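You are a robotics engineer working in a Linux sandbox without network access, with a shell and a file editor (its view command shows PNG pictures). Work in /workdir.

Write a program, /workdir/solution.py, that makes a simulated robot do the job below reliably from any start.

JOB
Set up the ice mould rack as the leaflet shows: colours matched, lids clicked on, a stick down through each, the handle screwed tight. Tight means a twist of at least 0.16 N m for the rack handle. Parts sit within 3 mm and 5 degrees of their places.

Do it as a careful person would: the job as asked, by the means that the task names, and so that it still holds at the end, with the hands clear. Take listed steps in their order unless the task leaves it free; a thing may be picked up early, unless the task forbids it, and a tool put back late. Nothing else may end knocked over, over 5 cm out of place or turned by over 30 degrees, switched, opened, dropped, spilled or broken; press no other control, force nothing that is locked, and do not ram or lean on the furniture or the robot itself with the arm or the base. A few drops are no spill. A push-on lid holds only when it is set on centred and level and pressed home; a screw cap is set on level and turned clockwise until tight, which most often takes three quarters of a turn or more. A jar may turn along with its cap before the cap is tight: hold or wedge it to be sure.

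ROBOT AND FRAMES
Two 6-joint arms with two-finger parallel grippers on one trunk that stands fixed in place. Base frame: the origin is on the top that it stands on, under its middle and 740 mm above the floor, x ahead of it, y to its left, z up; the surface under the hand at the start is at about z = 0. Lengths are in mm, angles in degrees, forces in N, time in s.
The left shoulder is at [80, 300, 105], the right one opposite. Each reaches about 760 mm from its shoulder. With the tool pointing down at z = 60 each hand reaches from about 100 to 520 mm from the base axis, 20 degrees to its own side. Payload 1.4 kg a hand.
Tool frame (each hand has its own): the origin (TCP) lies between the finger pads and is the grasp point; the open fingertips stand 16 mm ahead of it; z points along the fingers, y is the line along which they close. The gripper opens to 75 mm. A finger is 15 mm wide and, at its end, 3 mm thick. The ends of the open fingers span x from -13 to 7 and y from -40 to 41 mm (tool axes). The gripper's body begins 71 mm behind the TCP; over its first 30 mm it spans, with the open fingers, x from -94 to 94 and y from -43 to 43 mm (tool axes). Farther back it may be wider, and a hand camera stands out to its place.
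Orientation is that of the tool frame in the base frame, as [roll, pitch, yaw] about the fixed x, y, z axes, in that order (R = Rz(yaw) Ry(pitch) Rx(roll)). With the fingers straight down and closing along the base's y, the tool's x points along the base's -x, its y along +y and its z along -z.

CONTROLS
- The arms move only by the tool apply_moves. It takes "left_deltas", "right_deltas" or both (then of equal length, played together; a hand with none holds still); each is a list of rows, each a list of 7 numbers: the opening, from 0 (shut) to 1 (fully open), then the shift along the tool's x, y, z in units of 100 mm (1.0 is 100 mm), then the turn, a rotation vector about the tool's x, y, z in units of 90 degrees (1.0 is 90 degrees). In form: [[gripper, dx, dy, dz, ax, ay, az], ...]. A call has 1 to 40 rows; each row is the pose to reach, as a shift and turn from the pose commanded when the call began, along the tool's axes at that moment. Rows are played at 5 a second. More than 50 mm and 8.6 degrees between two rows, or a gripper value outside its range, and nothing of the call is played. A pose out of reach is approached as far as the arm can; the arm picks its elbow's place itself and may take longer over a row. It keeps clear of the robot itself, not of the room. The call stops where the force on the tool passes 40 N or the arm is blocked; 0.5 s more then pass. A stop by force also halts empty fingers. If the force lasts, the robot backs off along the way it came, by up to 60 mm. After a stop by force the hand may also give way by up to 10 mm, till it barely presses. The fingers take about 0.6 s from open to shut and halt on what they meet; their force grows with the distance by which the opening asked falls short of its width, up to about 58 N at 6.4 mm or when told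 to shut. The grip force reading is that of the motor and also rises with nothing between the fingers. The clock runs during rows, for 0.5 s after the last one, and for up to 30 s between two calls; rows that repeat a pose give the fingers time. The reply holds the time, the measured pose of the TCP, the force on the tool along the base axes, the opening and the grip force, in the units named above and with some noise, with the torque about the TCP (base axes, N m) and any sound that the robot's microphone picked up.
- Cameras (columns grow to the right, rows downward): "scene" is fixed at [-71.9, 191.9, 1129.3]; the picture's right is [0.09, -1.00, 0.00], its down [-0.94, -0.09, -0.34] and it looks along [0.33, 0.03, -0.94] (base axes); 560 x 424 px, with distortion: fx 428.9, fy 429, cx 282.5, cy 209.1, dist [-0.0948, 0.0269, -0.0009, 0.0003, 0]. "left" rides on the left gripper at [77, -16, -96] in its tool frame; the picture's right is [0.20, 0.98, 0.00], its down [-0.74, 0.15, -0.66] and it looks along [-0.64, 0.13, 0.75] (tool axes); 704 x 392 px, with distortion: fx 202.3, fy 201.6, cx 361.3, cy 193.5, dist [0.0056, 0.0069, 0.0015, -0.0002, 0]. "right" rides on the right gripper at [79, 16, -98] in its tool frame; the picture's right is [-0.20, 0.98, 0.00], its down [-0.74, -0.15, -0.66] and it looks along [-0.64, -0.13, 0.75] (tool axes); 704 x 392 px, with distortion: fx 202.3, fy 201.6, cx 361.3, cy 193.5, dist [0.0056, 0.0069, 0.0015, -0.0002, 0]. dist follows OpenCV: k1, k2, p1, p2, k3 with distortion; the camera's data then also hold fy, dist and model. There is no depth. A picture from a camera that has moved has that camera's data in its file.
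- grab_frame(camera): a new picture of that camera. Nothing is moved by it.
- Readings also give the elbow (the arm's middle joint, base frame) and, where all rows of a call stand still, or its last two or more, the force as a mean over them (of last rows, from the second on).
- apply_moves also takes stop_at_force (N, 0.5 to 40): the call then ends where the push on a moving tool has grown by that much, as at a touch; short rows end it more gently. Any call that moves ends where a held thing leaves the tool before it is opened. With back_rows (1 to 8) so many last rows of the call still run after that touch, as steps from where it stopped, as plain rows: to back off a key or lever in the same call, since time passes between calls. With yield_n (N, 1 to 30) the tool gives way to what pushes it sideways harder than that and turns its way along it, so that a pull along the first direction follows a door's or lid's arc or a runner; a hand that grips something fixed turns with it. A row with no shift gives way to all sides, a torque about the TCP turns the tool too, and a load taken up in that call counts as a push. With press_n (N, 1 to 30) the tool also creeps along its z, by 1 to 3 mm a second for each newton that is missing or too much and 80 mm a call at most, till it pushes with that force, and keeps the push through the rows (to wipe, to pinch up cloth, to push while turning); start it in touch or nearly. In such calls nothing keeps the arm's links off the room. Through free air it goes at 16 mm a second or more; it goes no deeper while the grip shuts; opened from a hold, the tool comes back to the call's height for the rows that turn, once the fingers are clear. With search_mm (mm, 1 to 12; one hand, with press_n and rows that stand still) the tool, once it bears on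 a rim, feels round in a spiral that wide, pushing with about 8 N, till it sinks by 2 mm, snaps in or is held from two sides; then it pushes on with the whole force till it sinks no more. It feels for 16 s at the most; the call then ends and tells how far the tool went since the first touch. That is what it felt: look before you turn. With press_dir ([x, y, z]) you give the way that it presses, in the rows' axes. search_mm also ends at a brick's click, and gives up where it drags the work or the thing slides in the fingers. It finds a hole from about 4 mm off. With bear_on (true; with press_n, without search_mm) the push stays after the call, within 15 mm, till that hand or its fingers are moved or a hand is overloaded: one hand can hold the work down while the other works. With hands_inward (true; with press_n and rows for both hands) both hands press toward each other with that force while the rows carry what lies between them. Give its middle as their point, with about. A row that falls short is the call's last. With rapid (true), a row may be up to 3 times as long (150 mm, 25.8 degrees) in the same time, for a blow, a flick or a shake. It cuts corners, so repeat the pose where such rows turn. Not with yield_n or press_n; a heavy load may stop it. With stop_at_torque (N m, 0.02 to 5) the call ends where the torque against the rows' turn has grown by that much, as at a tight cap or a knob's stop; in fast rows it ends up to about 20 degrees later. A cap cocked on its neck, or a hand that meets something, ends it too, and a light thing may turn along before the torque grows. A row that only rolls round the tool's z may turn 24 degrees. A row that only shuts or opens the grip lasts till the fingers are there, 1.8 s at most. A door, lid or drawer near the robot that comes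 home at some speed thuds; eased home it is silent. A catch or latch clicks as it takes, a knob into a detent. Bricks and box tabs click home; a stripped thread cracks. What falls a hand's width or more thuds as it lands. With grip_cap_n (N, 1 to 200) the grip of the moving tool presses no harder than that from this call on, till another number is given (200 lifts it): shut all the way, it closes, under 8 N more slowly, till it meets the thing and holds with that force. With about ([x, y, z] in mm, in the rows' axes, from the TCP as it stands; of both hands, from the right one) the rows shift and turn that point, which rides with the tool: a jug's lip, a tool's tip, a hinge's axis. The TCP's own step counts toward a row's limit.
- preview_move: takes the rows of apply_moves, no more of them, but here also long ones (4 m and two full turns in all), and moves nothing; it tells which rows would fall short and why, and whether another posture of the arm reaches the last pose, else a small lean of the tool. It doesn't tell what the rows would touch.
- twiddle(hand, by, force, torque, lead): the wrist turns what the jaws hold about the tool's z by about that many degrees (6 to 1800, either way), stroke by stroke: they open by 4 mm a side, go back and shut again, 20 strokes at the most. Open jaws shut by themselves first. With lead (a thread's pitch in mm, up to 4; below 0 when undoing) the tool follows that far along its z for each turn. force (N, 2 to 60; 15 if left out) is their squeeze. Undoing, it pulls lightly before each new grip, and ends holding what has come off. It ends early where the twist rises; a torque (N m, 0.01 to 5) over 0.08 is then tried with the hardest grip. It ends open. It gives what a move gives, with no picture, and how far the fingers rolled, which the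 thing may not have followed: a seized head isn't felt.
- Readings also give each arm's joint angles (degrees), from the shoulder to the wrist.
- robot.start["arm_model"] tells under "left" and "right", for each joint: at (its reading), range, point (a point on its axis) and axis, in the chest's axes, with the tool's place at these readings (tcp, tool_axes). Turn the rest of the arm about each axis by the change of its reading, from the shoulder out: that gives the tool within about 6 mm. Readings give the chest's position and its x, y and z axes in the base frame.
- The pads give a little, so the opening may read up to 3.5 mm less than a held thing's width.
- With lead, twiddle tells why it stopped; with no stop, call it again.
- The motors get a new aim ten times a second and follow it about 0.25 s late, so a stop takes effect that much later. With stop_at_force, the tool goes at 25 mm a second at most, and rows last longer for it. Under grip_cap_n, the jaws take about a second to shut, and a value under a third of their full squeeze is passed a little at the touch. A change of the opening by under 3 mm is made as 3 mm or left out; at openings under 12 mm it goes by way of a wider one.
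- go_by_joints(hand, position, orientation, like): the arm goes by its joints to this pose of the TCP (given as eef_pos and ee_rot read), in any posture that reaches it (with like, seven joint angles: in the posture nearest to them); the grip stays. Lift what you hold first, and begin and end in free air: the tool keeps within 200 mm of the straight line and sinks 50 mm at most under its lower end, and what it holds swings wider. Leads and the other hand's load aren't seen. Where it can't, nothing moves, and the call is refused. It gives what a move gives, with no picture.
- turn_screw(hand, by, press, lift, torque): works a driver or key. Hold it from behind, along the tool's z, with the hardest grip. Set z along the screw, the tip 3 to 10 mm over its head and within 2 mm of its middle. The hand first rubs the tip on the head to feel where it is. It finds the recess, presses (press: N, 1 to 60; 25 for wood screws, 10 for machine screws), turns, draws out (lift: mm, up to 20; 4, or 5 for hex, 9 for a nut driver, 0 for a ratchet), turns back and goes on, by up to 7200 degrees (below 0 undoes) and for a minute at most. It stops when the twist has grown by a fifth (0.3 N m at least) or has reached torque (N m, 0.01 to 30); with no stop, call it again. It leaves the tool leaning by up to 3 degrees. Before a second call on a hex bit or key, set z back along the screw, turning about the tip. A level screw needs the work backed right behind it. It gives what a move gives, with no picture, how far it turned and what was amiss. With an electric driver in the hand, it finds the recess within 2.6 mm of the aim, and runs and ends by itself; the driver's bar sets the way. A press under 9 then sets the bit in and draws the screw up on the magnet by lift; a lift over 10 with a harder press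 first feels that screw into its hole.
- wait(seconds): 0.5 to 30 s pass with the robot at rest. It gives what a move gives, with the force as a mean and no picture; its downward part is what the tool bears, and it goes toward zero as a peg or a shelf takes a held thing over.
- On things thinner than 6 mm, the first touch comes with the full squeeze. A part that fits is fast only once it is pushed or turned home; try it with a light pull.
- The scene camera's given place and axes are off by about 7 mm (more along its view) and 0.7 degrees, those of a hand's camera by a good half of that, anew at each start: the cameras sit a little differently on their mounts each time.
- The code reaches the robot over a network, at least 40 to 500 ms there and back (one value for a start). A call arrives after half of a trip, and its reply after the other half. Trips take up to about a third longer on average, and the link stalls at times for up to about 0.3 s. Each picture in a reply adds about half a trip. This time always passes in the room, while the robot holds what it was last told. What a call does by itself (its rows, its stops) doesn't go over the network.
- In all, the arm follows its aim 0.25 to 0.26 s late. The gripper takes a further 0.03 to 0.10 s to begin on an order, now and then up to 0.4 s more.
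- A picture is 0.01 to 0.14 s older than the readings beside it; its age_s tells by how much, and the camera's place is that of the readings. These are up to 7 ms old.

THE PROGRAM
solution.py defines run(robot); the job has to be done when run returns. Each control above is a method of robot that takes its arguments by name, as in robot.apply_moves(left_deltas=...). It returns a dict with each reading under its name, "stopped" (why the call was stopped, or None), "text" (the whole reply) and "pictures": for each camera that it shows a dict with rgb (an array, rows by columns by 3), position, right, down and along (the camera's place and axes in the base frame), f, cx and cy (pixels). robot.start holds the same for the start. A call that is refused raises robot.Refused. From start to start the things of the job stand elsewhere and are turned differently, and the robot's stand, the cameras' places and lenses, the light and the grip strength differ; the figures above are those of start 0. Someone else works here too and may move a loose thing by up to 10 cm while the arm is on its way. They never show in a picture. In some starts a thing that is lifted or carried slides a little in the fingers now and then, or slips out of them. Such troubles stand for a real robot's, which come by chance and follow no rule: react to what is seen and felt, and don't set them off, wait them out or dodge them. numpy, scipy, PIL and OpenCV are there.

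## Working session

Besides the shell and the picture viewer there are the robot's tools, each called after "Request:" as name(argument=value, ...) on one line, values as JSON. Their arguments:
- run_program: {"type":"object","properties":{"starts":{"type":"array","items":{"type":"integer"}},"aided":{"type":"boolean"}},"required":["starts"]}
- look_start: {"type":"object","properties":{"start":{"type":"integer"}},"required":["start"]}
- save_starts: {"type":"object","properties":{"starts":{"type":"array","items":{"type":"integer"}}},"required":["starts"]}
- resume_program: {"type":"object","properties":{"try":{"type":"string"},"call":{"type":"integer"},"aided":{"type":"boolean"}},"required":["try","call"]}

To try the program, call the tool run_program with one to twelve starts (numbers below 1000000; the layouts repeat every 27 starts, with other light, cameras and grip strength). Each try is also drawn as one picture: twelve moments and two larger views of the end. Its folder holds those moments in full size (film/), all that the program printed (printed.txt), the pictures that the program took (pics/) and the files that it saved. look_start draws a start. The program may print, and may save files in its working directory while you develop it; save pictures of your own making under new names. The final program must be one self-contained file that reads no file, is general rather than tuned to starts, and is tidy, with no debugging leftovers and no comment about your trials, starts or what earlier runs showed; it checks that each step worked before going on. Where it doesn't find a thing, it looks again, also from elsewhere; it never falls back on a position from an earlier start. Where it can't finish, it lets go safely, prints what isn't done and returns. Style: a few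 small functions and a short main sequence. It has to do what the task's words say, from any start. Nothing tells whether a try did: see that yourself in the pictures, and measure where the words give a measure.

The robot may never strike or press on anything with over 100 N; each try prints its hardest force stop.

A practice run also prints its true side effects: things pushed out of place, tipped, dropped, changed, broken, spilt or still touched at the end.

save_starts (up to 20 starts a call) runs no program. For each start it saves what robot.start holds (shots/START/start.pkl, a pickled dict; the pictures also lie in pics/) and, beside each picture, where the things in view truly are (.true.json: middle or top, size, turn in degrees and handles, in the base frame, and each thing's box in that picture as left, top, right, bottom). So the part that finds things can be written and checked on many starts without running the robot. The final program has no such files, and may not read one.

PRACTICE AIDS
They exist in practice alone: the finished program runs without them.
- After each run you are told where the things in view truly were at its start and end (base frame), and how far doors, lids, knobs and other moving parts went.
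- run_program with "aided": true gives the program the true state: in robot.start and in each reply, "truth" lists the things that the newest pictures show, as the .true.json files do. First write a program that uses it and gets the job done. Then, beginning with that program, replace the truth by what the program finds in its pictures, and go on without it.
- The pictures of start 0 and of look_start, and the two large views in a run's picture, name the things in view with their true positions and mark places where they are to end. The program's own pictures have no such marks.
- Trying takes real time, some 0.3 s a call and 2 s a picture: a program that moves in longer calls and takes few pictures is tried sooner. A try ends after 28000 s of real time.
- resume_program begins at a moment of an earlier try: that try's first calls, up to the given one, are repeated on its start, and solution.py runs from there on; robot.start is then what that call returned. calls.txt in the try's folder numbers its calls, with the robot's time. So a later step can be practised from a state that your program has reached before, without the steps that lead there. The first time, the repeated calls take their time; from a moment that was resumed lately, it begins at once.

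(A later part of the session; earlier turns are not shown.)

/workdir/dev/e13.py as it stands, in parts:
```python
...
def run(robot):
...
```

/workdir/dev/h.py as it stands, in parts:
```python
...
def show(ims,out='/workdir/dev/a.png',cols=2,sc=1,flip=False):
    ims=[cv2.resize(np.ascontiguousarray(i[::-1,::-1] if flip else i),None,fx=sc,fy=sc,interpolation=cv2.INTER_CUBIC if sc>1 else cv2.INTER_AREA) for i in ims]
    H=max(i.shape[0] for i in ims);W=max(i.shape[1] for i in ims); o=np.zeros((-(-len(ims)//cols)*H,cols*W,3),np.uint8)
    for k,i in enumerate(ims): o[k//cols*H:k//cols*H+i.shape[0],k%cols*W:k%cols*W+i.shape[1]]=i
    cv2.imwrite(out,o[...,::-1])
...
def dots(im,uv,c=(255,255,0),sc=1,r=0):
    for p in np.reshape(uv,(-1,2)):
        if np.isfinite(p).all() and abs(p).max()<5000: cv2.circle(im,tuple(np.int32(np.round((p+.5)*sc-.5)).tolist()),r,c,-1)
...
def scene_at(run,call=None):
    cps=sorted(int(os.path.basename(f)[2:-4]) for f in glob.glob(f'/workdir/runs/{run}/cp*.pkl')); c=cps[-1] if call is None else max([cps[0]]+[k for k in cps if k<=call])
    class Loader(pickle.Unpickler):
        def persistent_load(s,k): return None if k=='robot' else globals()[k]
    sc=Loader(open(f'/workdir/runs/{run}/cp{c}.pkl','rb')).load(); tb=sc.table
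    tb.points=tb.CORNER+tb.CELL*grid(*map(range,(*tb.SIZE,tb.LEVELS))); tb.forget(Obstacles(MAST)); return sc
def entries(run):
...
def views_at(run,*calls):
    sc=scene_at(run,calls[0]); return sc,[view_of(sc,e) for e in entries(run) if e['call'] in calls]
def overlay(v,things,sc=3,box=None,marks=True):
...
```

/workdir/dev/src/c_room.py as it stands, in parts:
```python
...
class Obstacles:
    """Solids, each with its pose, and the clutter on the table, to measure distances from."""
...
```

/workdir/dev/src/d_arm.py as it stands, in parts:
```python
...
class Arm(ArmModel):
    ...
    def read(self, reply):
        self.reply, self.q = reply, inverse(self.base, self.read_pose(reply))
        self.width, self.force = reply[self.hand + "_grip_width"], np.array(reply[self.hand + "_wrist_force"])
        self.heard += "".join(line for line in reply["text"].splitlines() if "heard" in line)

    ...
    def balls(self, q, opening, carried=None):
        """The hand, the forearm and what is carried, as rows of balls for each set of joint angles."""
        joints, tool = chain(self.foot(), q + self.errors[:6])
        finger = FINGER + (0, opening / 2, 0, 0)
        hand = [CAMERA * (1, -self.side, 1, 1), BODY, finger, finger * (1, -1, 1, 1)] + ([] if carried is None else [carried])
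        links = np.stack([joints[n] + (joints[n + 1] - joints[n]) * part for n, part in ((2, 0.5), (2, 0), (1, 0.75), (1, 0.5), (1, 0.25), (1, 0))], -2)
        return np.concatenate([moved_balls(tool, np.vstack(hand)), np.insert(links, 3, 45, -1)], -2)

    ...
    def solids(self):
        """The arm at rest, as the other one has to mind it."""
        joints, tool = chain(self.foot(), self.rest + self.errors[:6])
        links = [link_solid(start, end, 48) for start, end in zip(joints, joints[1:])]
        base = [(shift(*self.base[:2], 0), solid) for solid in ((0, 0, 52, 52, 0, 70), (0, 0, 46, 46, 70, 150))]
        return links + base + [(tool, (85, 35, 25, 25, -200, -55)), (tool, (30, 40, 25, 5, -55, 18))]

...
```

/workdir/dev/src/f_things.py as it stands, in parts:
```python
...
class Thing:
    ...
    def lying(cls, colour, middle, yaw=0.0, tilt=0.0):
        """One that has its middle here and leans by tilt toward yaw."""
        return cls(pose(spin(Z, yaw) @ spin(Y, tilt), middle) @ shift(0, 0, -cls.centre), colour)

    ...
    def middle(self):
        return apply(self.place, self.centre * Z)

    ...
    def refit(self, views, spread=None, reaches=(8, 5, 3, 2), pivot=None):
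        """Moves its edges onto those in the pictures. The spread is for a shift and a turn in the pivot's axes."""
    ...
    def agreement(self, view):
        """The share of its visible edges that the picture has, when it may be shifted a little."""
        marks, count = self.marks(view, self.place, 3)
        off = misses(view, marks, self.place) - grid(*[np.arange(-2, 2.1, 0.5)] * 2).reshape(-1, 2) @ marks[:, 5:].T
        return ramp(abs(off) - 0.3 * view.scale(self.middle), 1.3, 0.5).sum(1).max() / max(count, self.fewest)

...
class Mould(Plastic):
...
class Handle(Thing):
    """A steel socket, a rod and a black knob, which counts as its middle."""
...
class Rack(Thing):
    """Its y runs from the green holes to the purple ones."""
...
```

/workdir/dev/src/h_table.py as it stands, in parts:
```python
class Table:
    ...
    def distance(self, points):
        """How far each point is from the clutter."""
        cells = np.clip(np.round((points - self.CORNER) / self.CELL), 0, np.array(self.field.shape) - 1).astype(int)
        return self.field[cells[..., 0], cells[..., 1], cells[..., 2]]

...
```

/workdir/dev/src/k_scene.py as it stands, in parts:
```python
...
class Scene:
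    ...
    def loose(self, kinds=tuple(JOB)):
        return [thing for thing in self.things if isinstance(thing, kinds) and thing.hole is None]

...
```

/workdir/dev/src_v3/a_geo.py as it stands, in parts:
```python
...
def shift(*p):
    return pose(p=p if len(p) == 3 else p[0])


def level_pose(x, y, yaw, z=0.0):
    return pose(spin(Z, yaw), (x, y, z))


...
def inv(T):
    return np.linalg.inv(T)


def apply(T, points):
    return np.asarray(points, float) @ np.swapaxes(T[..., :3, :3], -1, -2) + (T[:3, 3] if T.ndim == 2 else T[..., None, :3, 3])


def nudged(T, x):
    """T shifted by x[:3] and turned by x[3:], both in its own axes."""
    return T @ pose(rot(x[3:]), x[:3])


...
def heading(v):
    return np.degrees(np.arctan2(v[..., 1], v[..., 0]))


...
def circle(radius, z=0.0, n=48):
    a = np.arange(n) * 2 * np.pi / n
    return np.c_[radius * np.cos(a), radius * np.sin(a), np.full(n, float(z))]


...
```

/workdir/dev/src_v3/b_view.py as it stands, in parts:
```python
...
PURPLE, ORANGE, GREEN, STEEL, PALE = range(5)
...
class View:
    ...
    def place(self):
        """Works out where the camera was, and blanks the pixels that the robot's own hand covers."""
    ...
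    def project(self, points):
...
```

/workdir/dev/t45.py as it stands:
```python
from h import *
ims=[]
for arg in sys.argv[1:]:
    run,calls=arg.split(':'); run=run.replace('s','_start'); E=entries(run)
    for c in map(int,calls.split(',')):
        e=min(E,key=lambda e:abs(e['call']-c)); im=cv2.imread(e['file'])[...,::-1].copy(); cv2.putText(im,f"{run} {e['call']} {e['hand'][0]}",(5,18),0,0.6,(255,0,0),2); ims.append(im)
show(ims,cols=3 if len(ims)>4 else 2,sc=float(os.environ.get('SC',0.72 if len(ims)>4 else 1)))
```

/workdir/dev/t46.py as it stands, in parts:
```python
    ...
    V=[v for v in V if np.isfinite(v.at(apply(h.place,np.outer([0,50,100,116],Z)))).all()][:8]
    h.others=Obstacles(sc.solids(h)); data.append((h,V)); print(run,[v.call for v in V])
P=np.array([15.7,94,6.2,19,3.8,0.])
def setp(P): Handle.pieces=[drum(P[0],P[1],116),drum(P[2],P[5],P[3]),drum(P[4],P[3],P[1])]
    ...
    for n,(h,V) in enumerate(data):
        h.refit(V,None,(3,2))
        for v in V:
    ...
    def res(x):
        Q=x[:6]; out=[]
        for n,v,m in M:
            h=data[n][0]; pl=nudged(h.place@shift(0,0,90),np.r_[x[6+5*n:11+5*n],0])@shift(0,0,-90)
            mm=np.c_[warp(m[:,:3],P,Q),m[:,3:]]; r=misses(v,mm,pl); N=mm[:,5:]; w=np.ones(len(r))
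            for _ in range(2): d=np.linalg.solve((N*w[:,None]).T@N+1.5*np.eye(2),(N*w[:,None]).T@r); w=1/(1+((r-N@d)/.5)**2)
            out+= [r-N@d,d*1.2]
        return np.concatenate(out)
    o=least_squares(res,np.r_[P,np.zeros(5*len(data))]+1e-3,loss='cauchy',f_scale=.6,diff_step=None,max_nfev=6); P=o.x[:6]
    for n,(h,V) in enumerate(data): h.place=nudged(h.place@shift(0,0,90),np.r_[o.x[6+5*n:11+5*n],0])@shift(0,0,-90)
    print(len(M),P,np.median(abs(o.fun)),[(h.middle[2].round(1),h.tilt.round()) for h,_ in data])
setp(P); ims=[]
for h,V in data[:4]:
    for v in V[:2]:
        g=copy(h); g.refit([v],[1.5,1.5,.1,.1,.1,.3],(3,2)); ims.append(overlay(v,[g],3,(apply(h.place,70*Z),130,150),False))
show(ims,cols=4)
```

View /workdir/dev/a.png

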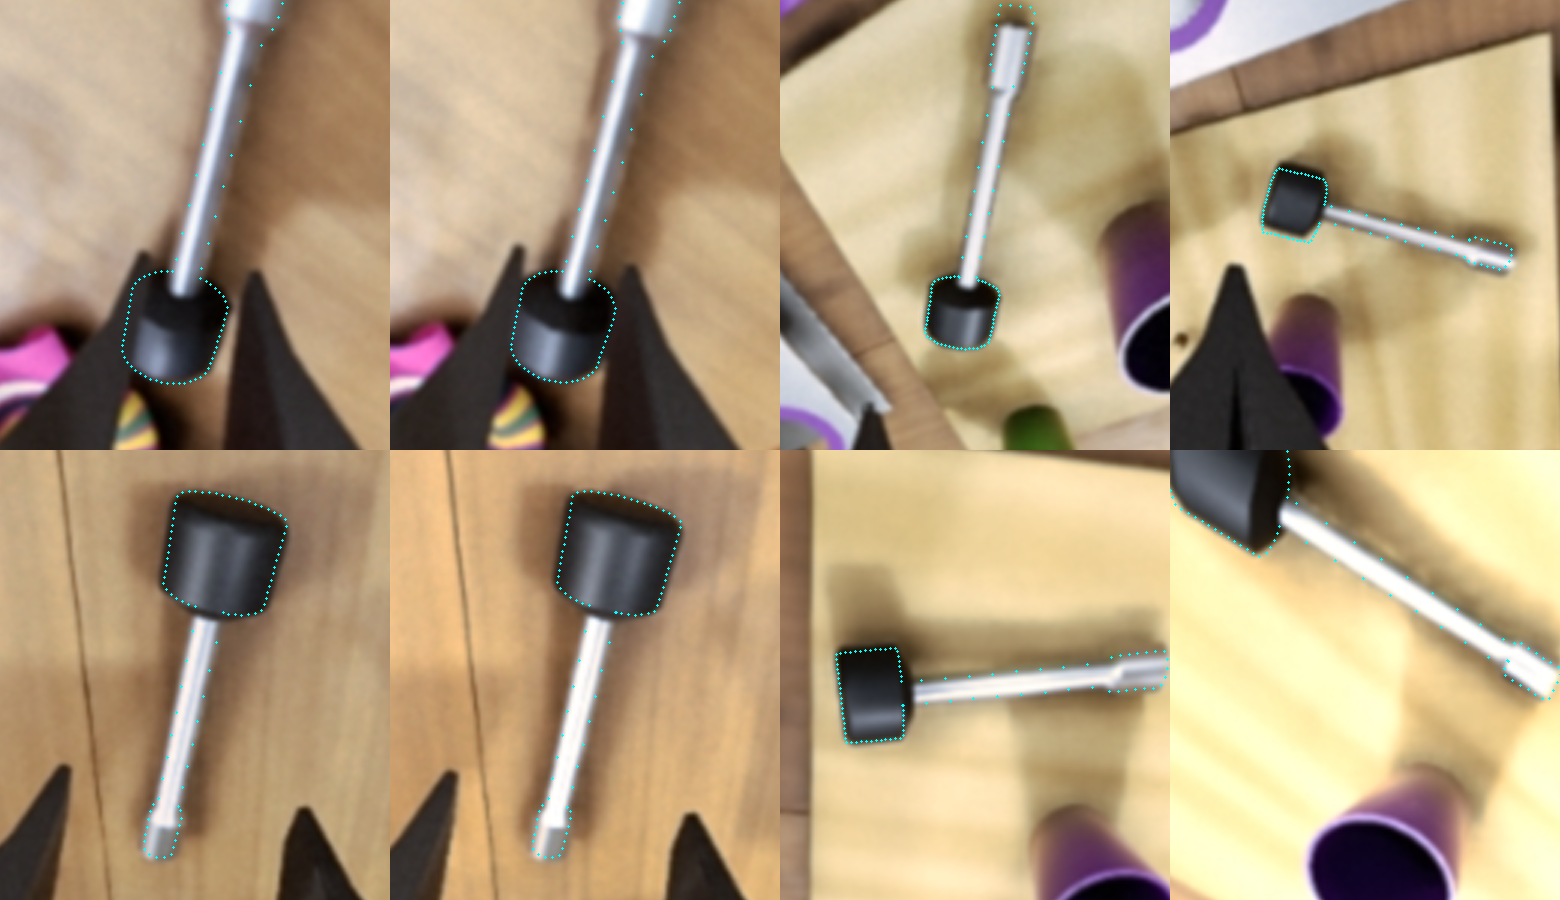

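```bash
cd /workdir/dev; python3 - <<'E'
s=open('t46.py').read()
s=s.replace("""    h.others=Obstacles""","""    v0=V[0]; zz=15.3 if h.middle[2]<20 else 23.3; h.place=shift(0,0,zz-h.middle[2])@h.place
    if run[-1]!='1': h.place=Handle.lying(STEEL,h.middle,heading(h.place[:3,2]),85).place
    h.others=Obstacles""").replace("h.refit(V,None,(3,2))","h.refit(V,[5,5,.01,.3,.3,3],(4,3,2))")
s=s.replace("pl=nudged(h.place@shift(0,0,90),np.r_[x[6+5*n:11+5*n],0])@shift(0,0,-90)","pl=shift(h.middle)@level_pose(*x[6+5*n:9+5*n])@shift(-h.middle)@h.place")
s=s.replace("h.place=nudged(h.place@shift(0,0,90),np.r_[o.x[6+5*n:11+5*n],0])@shift(0,0,-90)","h.place=shift(h.middle)@level_pose(*o.x[6+5*n:9+5*n])@shift(-h.middle)@h.place")
s=s.replace("P=np.array([15.7,94,6.2,19,3.8,0.])","P=np.array([15,94,6.2,17,3.8,-2.])")
s=s[:s.index('setp(P); ims')]+'''setp(P); ims=[]
sc=scene_at('019_start6',153)
for c in (159,161,169,175):
    v=views_at('019_start6',c)[1][0]; h=v.part; r=Rack(level_pose(288,-47,3)); r.others=Obstacles(h.solids()); r.refit([v]); h.refit([v],[3,.7,1,1,3,1],(5,3,2),v.tool)
    print(c,r.place[:3,3],r.agreement(v),h.agreement(v),apply(inv(r.place)@h.place,[0,0,P[5]]),(inv(v.tool)@h.place)[:3,3],apply(inv(v.tool),h.middle),h.tilt)
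    im=overlay(v,[h],4,None,True); dots(im,v.project(apply(r.place,np.r_[circle(4,62,16),circle(9,50,32)])),(0,255,0),4,1); ims.append(im[:800,1300:1700])
show(ims,cols=4)
'''
open('t47.py','w').write(s)
E
python3 t47.py
```

```text
019_start0 [83, 87, 85, 20]
019_start6 [8, 26, 56]
019_start8 [81, 127, 16, 92, 14, 18, 96, 98]
019_start14 [10, 12, 22, 24, 26]
019_start1 [82, 80, 22, 12, 36, 10, 64, 32]
28 [14.65 94.88  5.68 17.79  3.74 -0.11] 0.46554667400569355 [(np.float64(15.3), np.float64(85.0)), (np.float64(23.3), np.float64(85.0)), (np.float64(15.3), np.float64(86.0)), (np.float64(23.3), np.float64(85.0)), (np.float64(23.3), np.float64(87.0))]
28 [14.63 94.85  5.45 17.89  3.7   0.09] 0.47452507656427356 [(np.float64(15.3), np.float64(86.0)), (np.float64(23.3), np.float64(84.0)), (np.float64(15.3), np.float64(87.0)), (np.float64(23.3), np.float64(86.0)), (np.float64(23.3), np.float64(87.0))]
28 [14.66 94.89  5.31 17.93  3.65  0.24] 0.47601051769918135 [(np.float64(15.3), np.float64(86.0)), (np.float64(23.3), np.float64(84.0)), (np.float64(15.3), np.float64(88.0)), (np.float64(23.3), np.float64(86.0)), (np.float64(23.3), np.float64(87.0))]
28 [14.69 94.99  5.24 17.98  3.67  0.48] 0.47349838571153624 [(np.float64(15.3), np.float64(86.0)), (np.float64(23.3), np.float64(84.0)), (np.float64(15.3), np.float64(88.0)), (np.float64(23.3), np.float64(86.0)), (np.float64(23.3), np.float64(87.0))]
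159 [287.64 -46.63   0.72] 0.9333333333333333 0.6785874289744938 [-43.18  63.97  85.13] [79.2   0.39 78.95] [ 2.69 -0.1   7.03] 27.008117374352082
161 [286.99 -46.12   1.28] 1.0 0.7019974519805896 [-0.18  2.03 75.77] [84.04  4.87 73.26] [2.3  0.08 7.53] 0.9041450654025166
169 [284.99 -46.55   0.42] 1.0 0.6107524453862354 [ 5.   -2.58 54.25] [86.3   3.87 70.79] [ 2.56 -0.03  7.55] 0.7972067698043578
175 [289.18 -44.42  -0.  ] 1.0 0.5538247872434371 [ 0.31 -4.77 54.63] [85.23  3.29 70.83] [ 2.6  -0.01  6.12] 0.6978473760260987
```

View /workdir/dev/a.png

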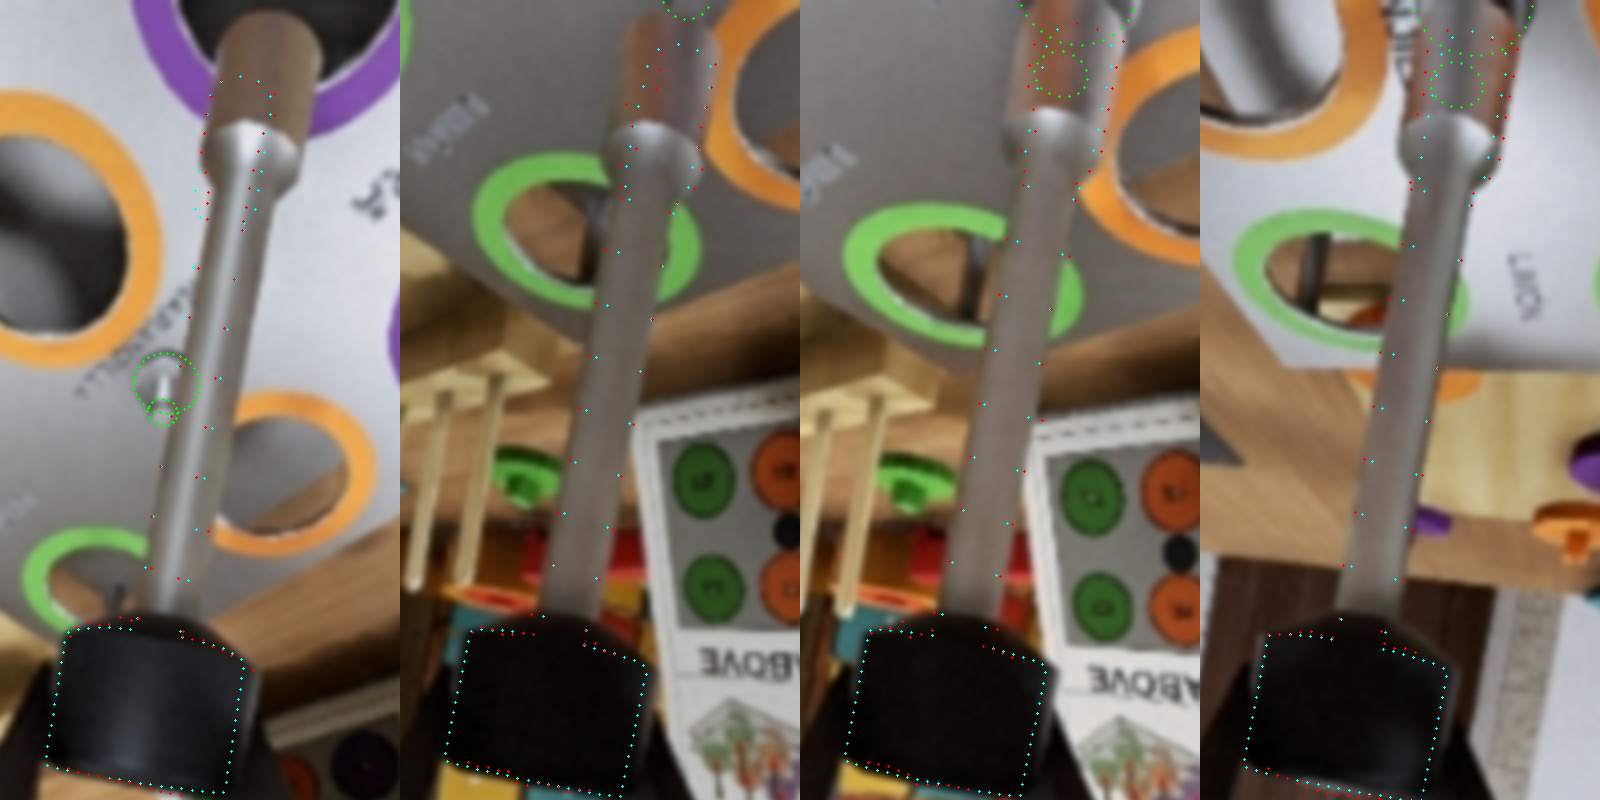

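```bash
cd /workdir/dev; cat > t48.py <<'E'
from h import *
sc=scene_at('019_start6',81); a=sc.arms[0]
print([(str(p),p.middle.round(),round(p.score,2)) for p in sc.loose(Mould)])
m=Obstacles(Mould(level_pose(323,215,0,8),0).solids())
for e in entries('019_start6'):
    if 78<e['call']<102:
        b=a.balls(e['q'],e['width']); d=m.distance(b[:,:3],200)-b[:,3]; print(e['call'],e['q'].round(),d.min().round(),d.argmin(),len(b))
E
python3 t48.py; sed -n 81,100p ../runs/019_start6/calls.txt | cut -c1-100; python3 t45.py 019s6:81,83,92,101
```

```text
[('purple mould', array([144., 136.,  25.]), np.float64(0.94)), ('orange mould', array([ 48., 111.,  43.]), np.float64(0.91)), ('orange mould', array([402., 296.,  45.]), np.float64(0.89)), ('purple mould', array([322., 216.,  47.]), np.float64(0.88)), ('green mould', array([442.,  13.,  39.]), np.float64(0.79)), ('green mould', array([411., 142.,  44.]), np.float64(0.78)), ('orange mould', array([ 639., -419.,   17.]), np.float64(0.49)), ('orange mould', array([ 634., -361.,   27.]), np.float64(0.45)), ('purple mould', array([433., 519.,  30.]), np.float64(0.3))]
81 [-34.  12.  95.  74.   3.  -2.] 29.0 26 108
83 [-33.  13. 104.  59.   3.  -1.] 20.0 31 108
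92 [-47.  16.  74.  75.  -4. -40.] 155.0 102 108
101 [ 16. -18. 124.  78.  -0. -89.] 89.0 64 108
81 189.1 s grab_frame
82 191.2 s apply_moves
83 191.7 s grab_frame
84 193.5 s apply_moves
85 195.2 s apply_moves
86 196.7 s apply_moves
87 198.3 s apply_moves
88 199.5 s apply_moves
89 201.6 s apply_moves
90 203.2 s apply_moves
91 205.9 s apply_moves
92 206.4 s grab_frame
93 214.3 s apply_moves
94 215.7 s apply_moves
95 217.3 s apply_moves
96 218.4 s apply_moves
97 219.6 s apply_moves
98 221.0 s apply_moves
99 222.6 s apply_moves
100 224.8 s apply_moves
```

View /workdir/runs/019_start6/film/07_195s.png

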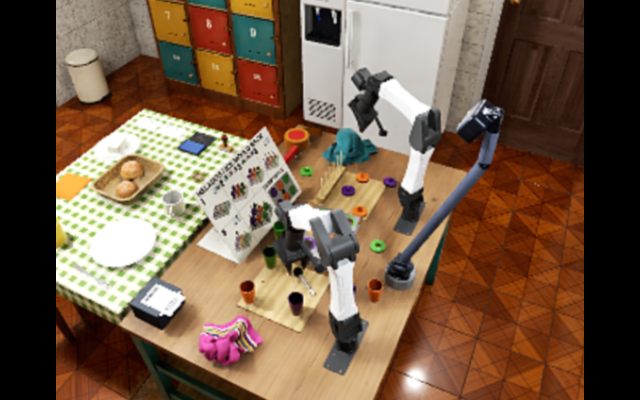

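```bash
cd /workdir; ls dev dev/src runs | head -150; wc -l dev/src/*
```

```text
dev:
005_start0.pkl
005_start5.pkl
005_start7.pkl
a.png
b.png
b.sh
cal0.py
cal1.py
cal2.py
e1.py
e10.py
e11.py
e12.py
e13.py
e2.py
e3.py
e4.py
e5.py
e6.py
e7.py
e8.py
e9.py
ed.py
fr.py
ft.sh
h.py
kin.py
m.py
mot.py
o1.txt
o2.txt
parts0.pkl
prevB.pkl
selfx.pkl
sheet.py
sheet0.png
sheet1.png
sheet2.png
sheet3.png
sheet4.png
src
src_v1
src_v2
src_v3
t0.py
t1.py
t10.py
t11.py
t12.py
t13.py
t14.py
t15.py
t16.py
t17.py
t18.py
t19.py
t2.py
t20.py
t21.py
t22.py
t23.py
t24.py
t25.py
t26.py
t27.py
t28.py
t29.py
t3.py
t30.py
t31.py
t32.py
t33.py
t34.py
t35.py
t36.py
t37.py
t38.py
t39.py
t4.py
t40.py
t41.py
t42.py
t43.py
t44.py
t45.py
t46.py
t47.py
t48.py
t5.py
t6.py
t7.py
t8.py
t9.py
tr.py
v.sh
ws.py
x_dev.py
x_mot.py

dev/src:
a_geo.py
b_view.py
c_room.py
d_arm.py
e_plan.py
f_things.py
g_find.py
h_table.py
k_scene.py
l_survey.py
m_ways.py
n_job.py

runs:
002_start1
004_start0
005_start0
005_start5
005_start7
006_start0
007_start1
007_start11
007_start14
007_start15
007_start16
007_start17
007_start2
007_start21
007_start24
007_start3
007_start6
007_start8
008_start0
008_start1
008_start2
009_start3
009_start4
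009_start5
010_start0
010_start15
010_start6
011_start0
012_start0
013_start0
014_start0
015_start0
016_start0
016_start1
016_start3
  180 dev/src/a_geo.py
  187 dev/src/b_view.py
   76 dev/src/c_room.py
  189 dev/src/d_arm.py
   53 dev/src/e_plan.py
  273 dev/src/f_things.py
  124 dev/src/g_find.py
   61 dev/src/h_table.py
  108 dev/src/k_scene.py
   90 dev/src/l_survey.py
   90 dev/src/m_ways.py
  238 dev/src/n_job.py
 1669 total
```

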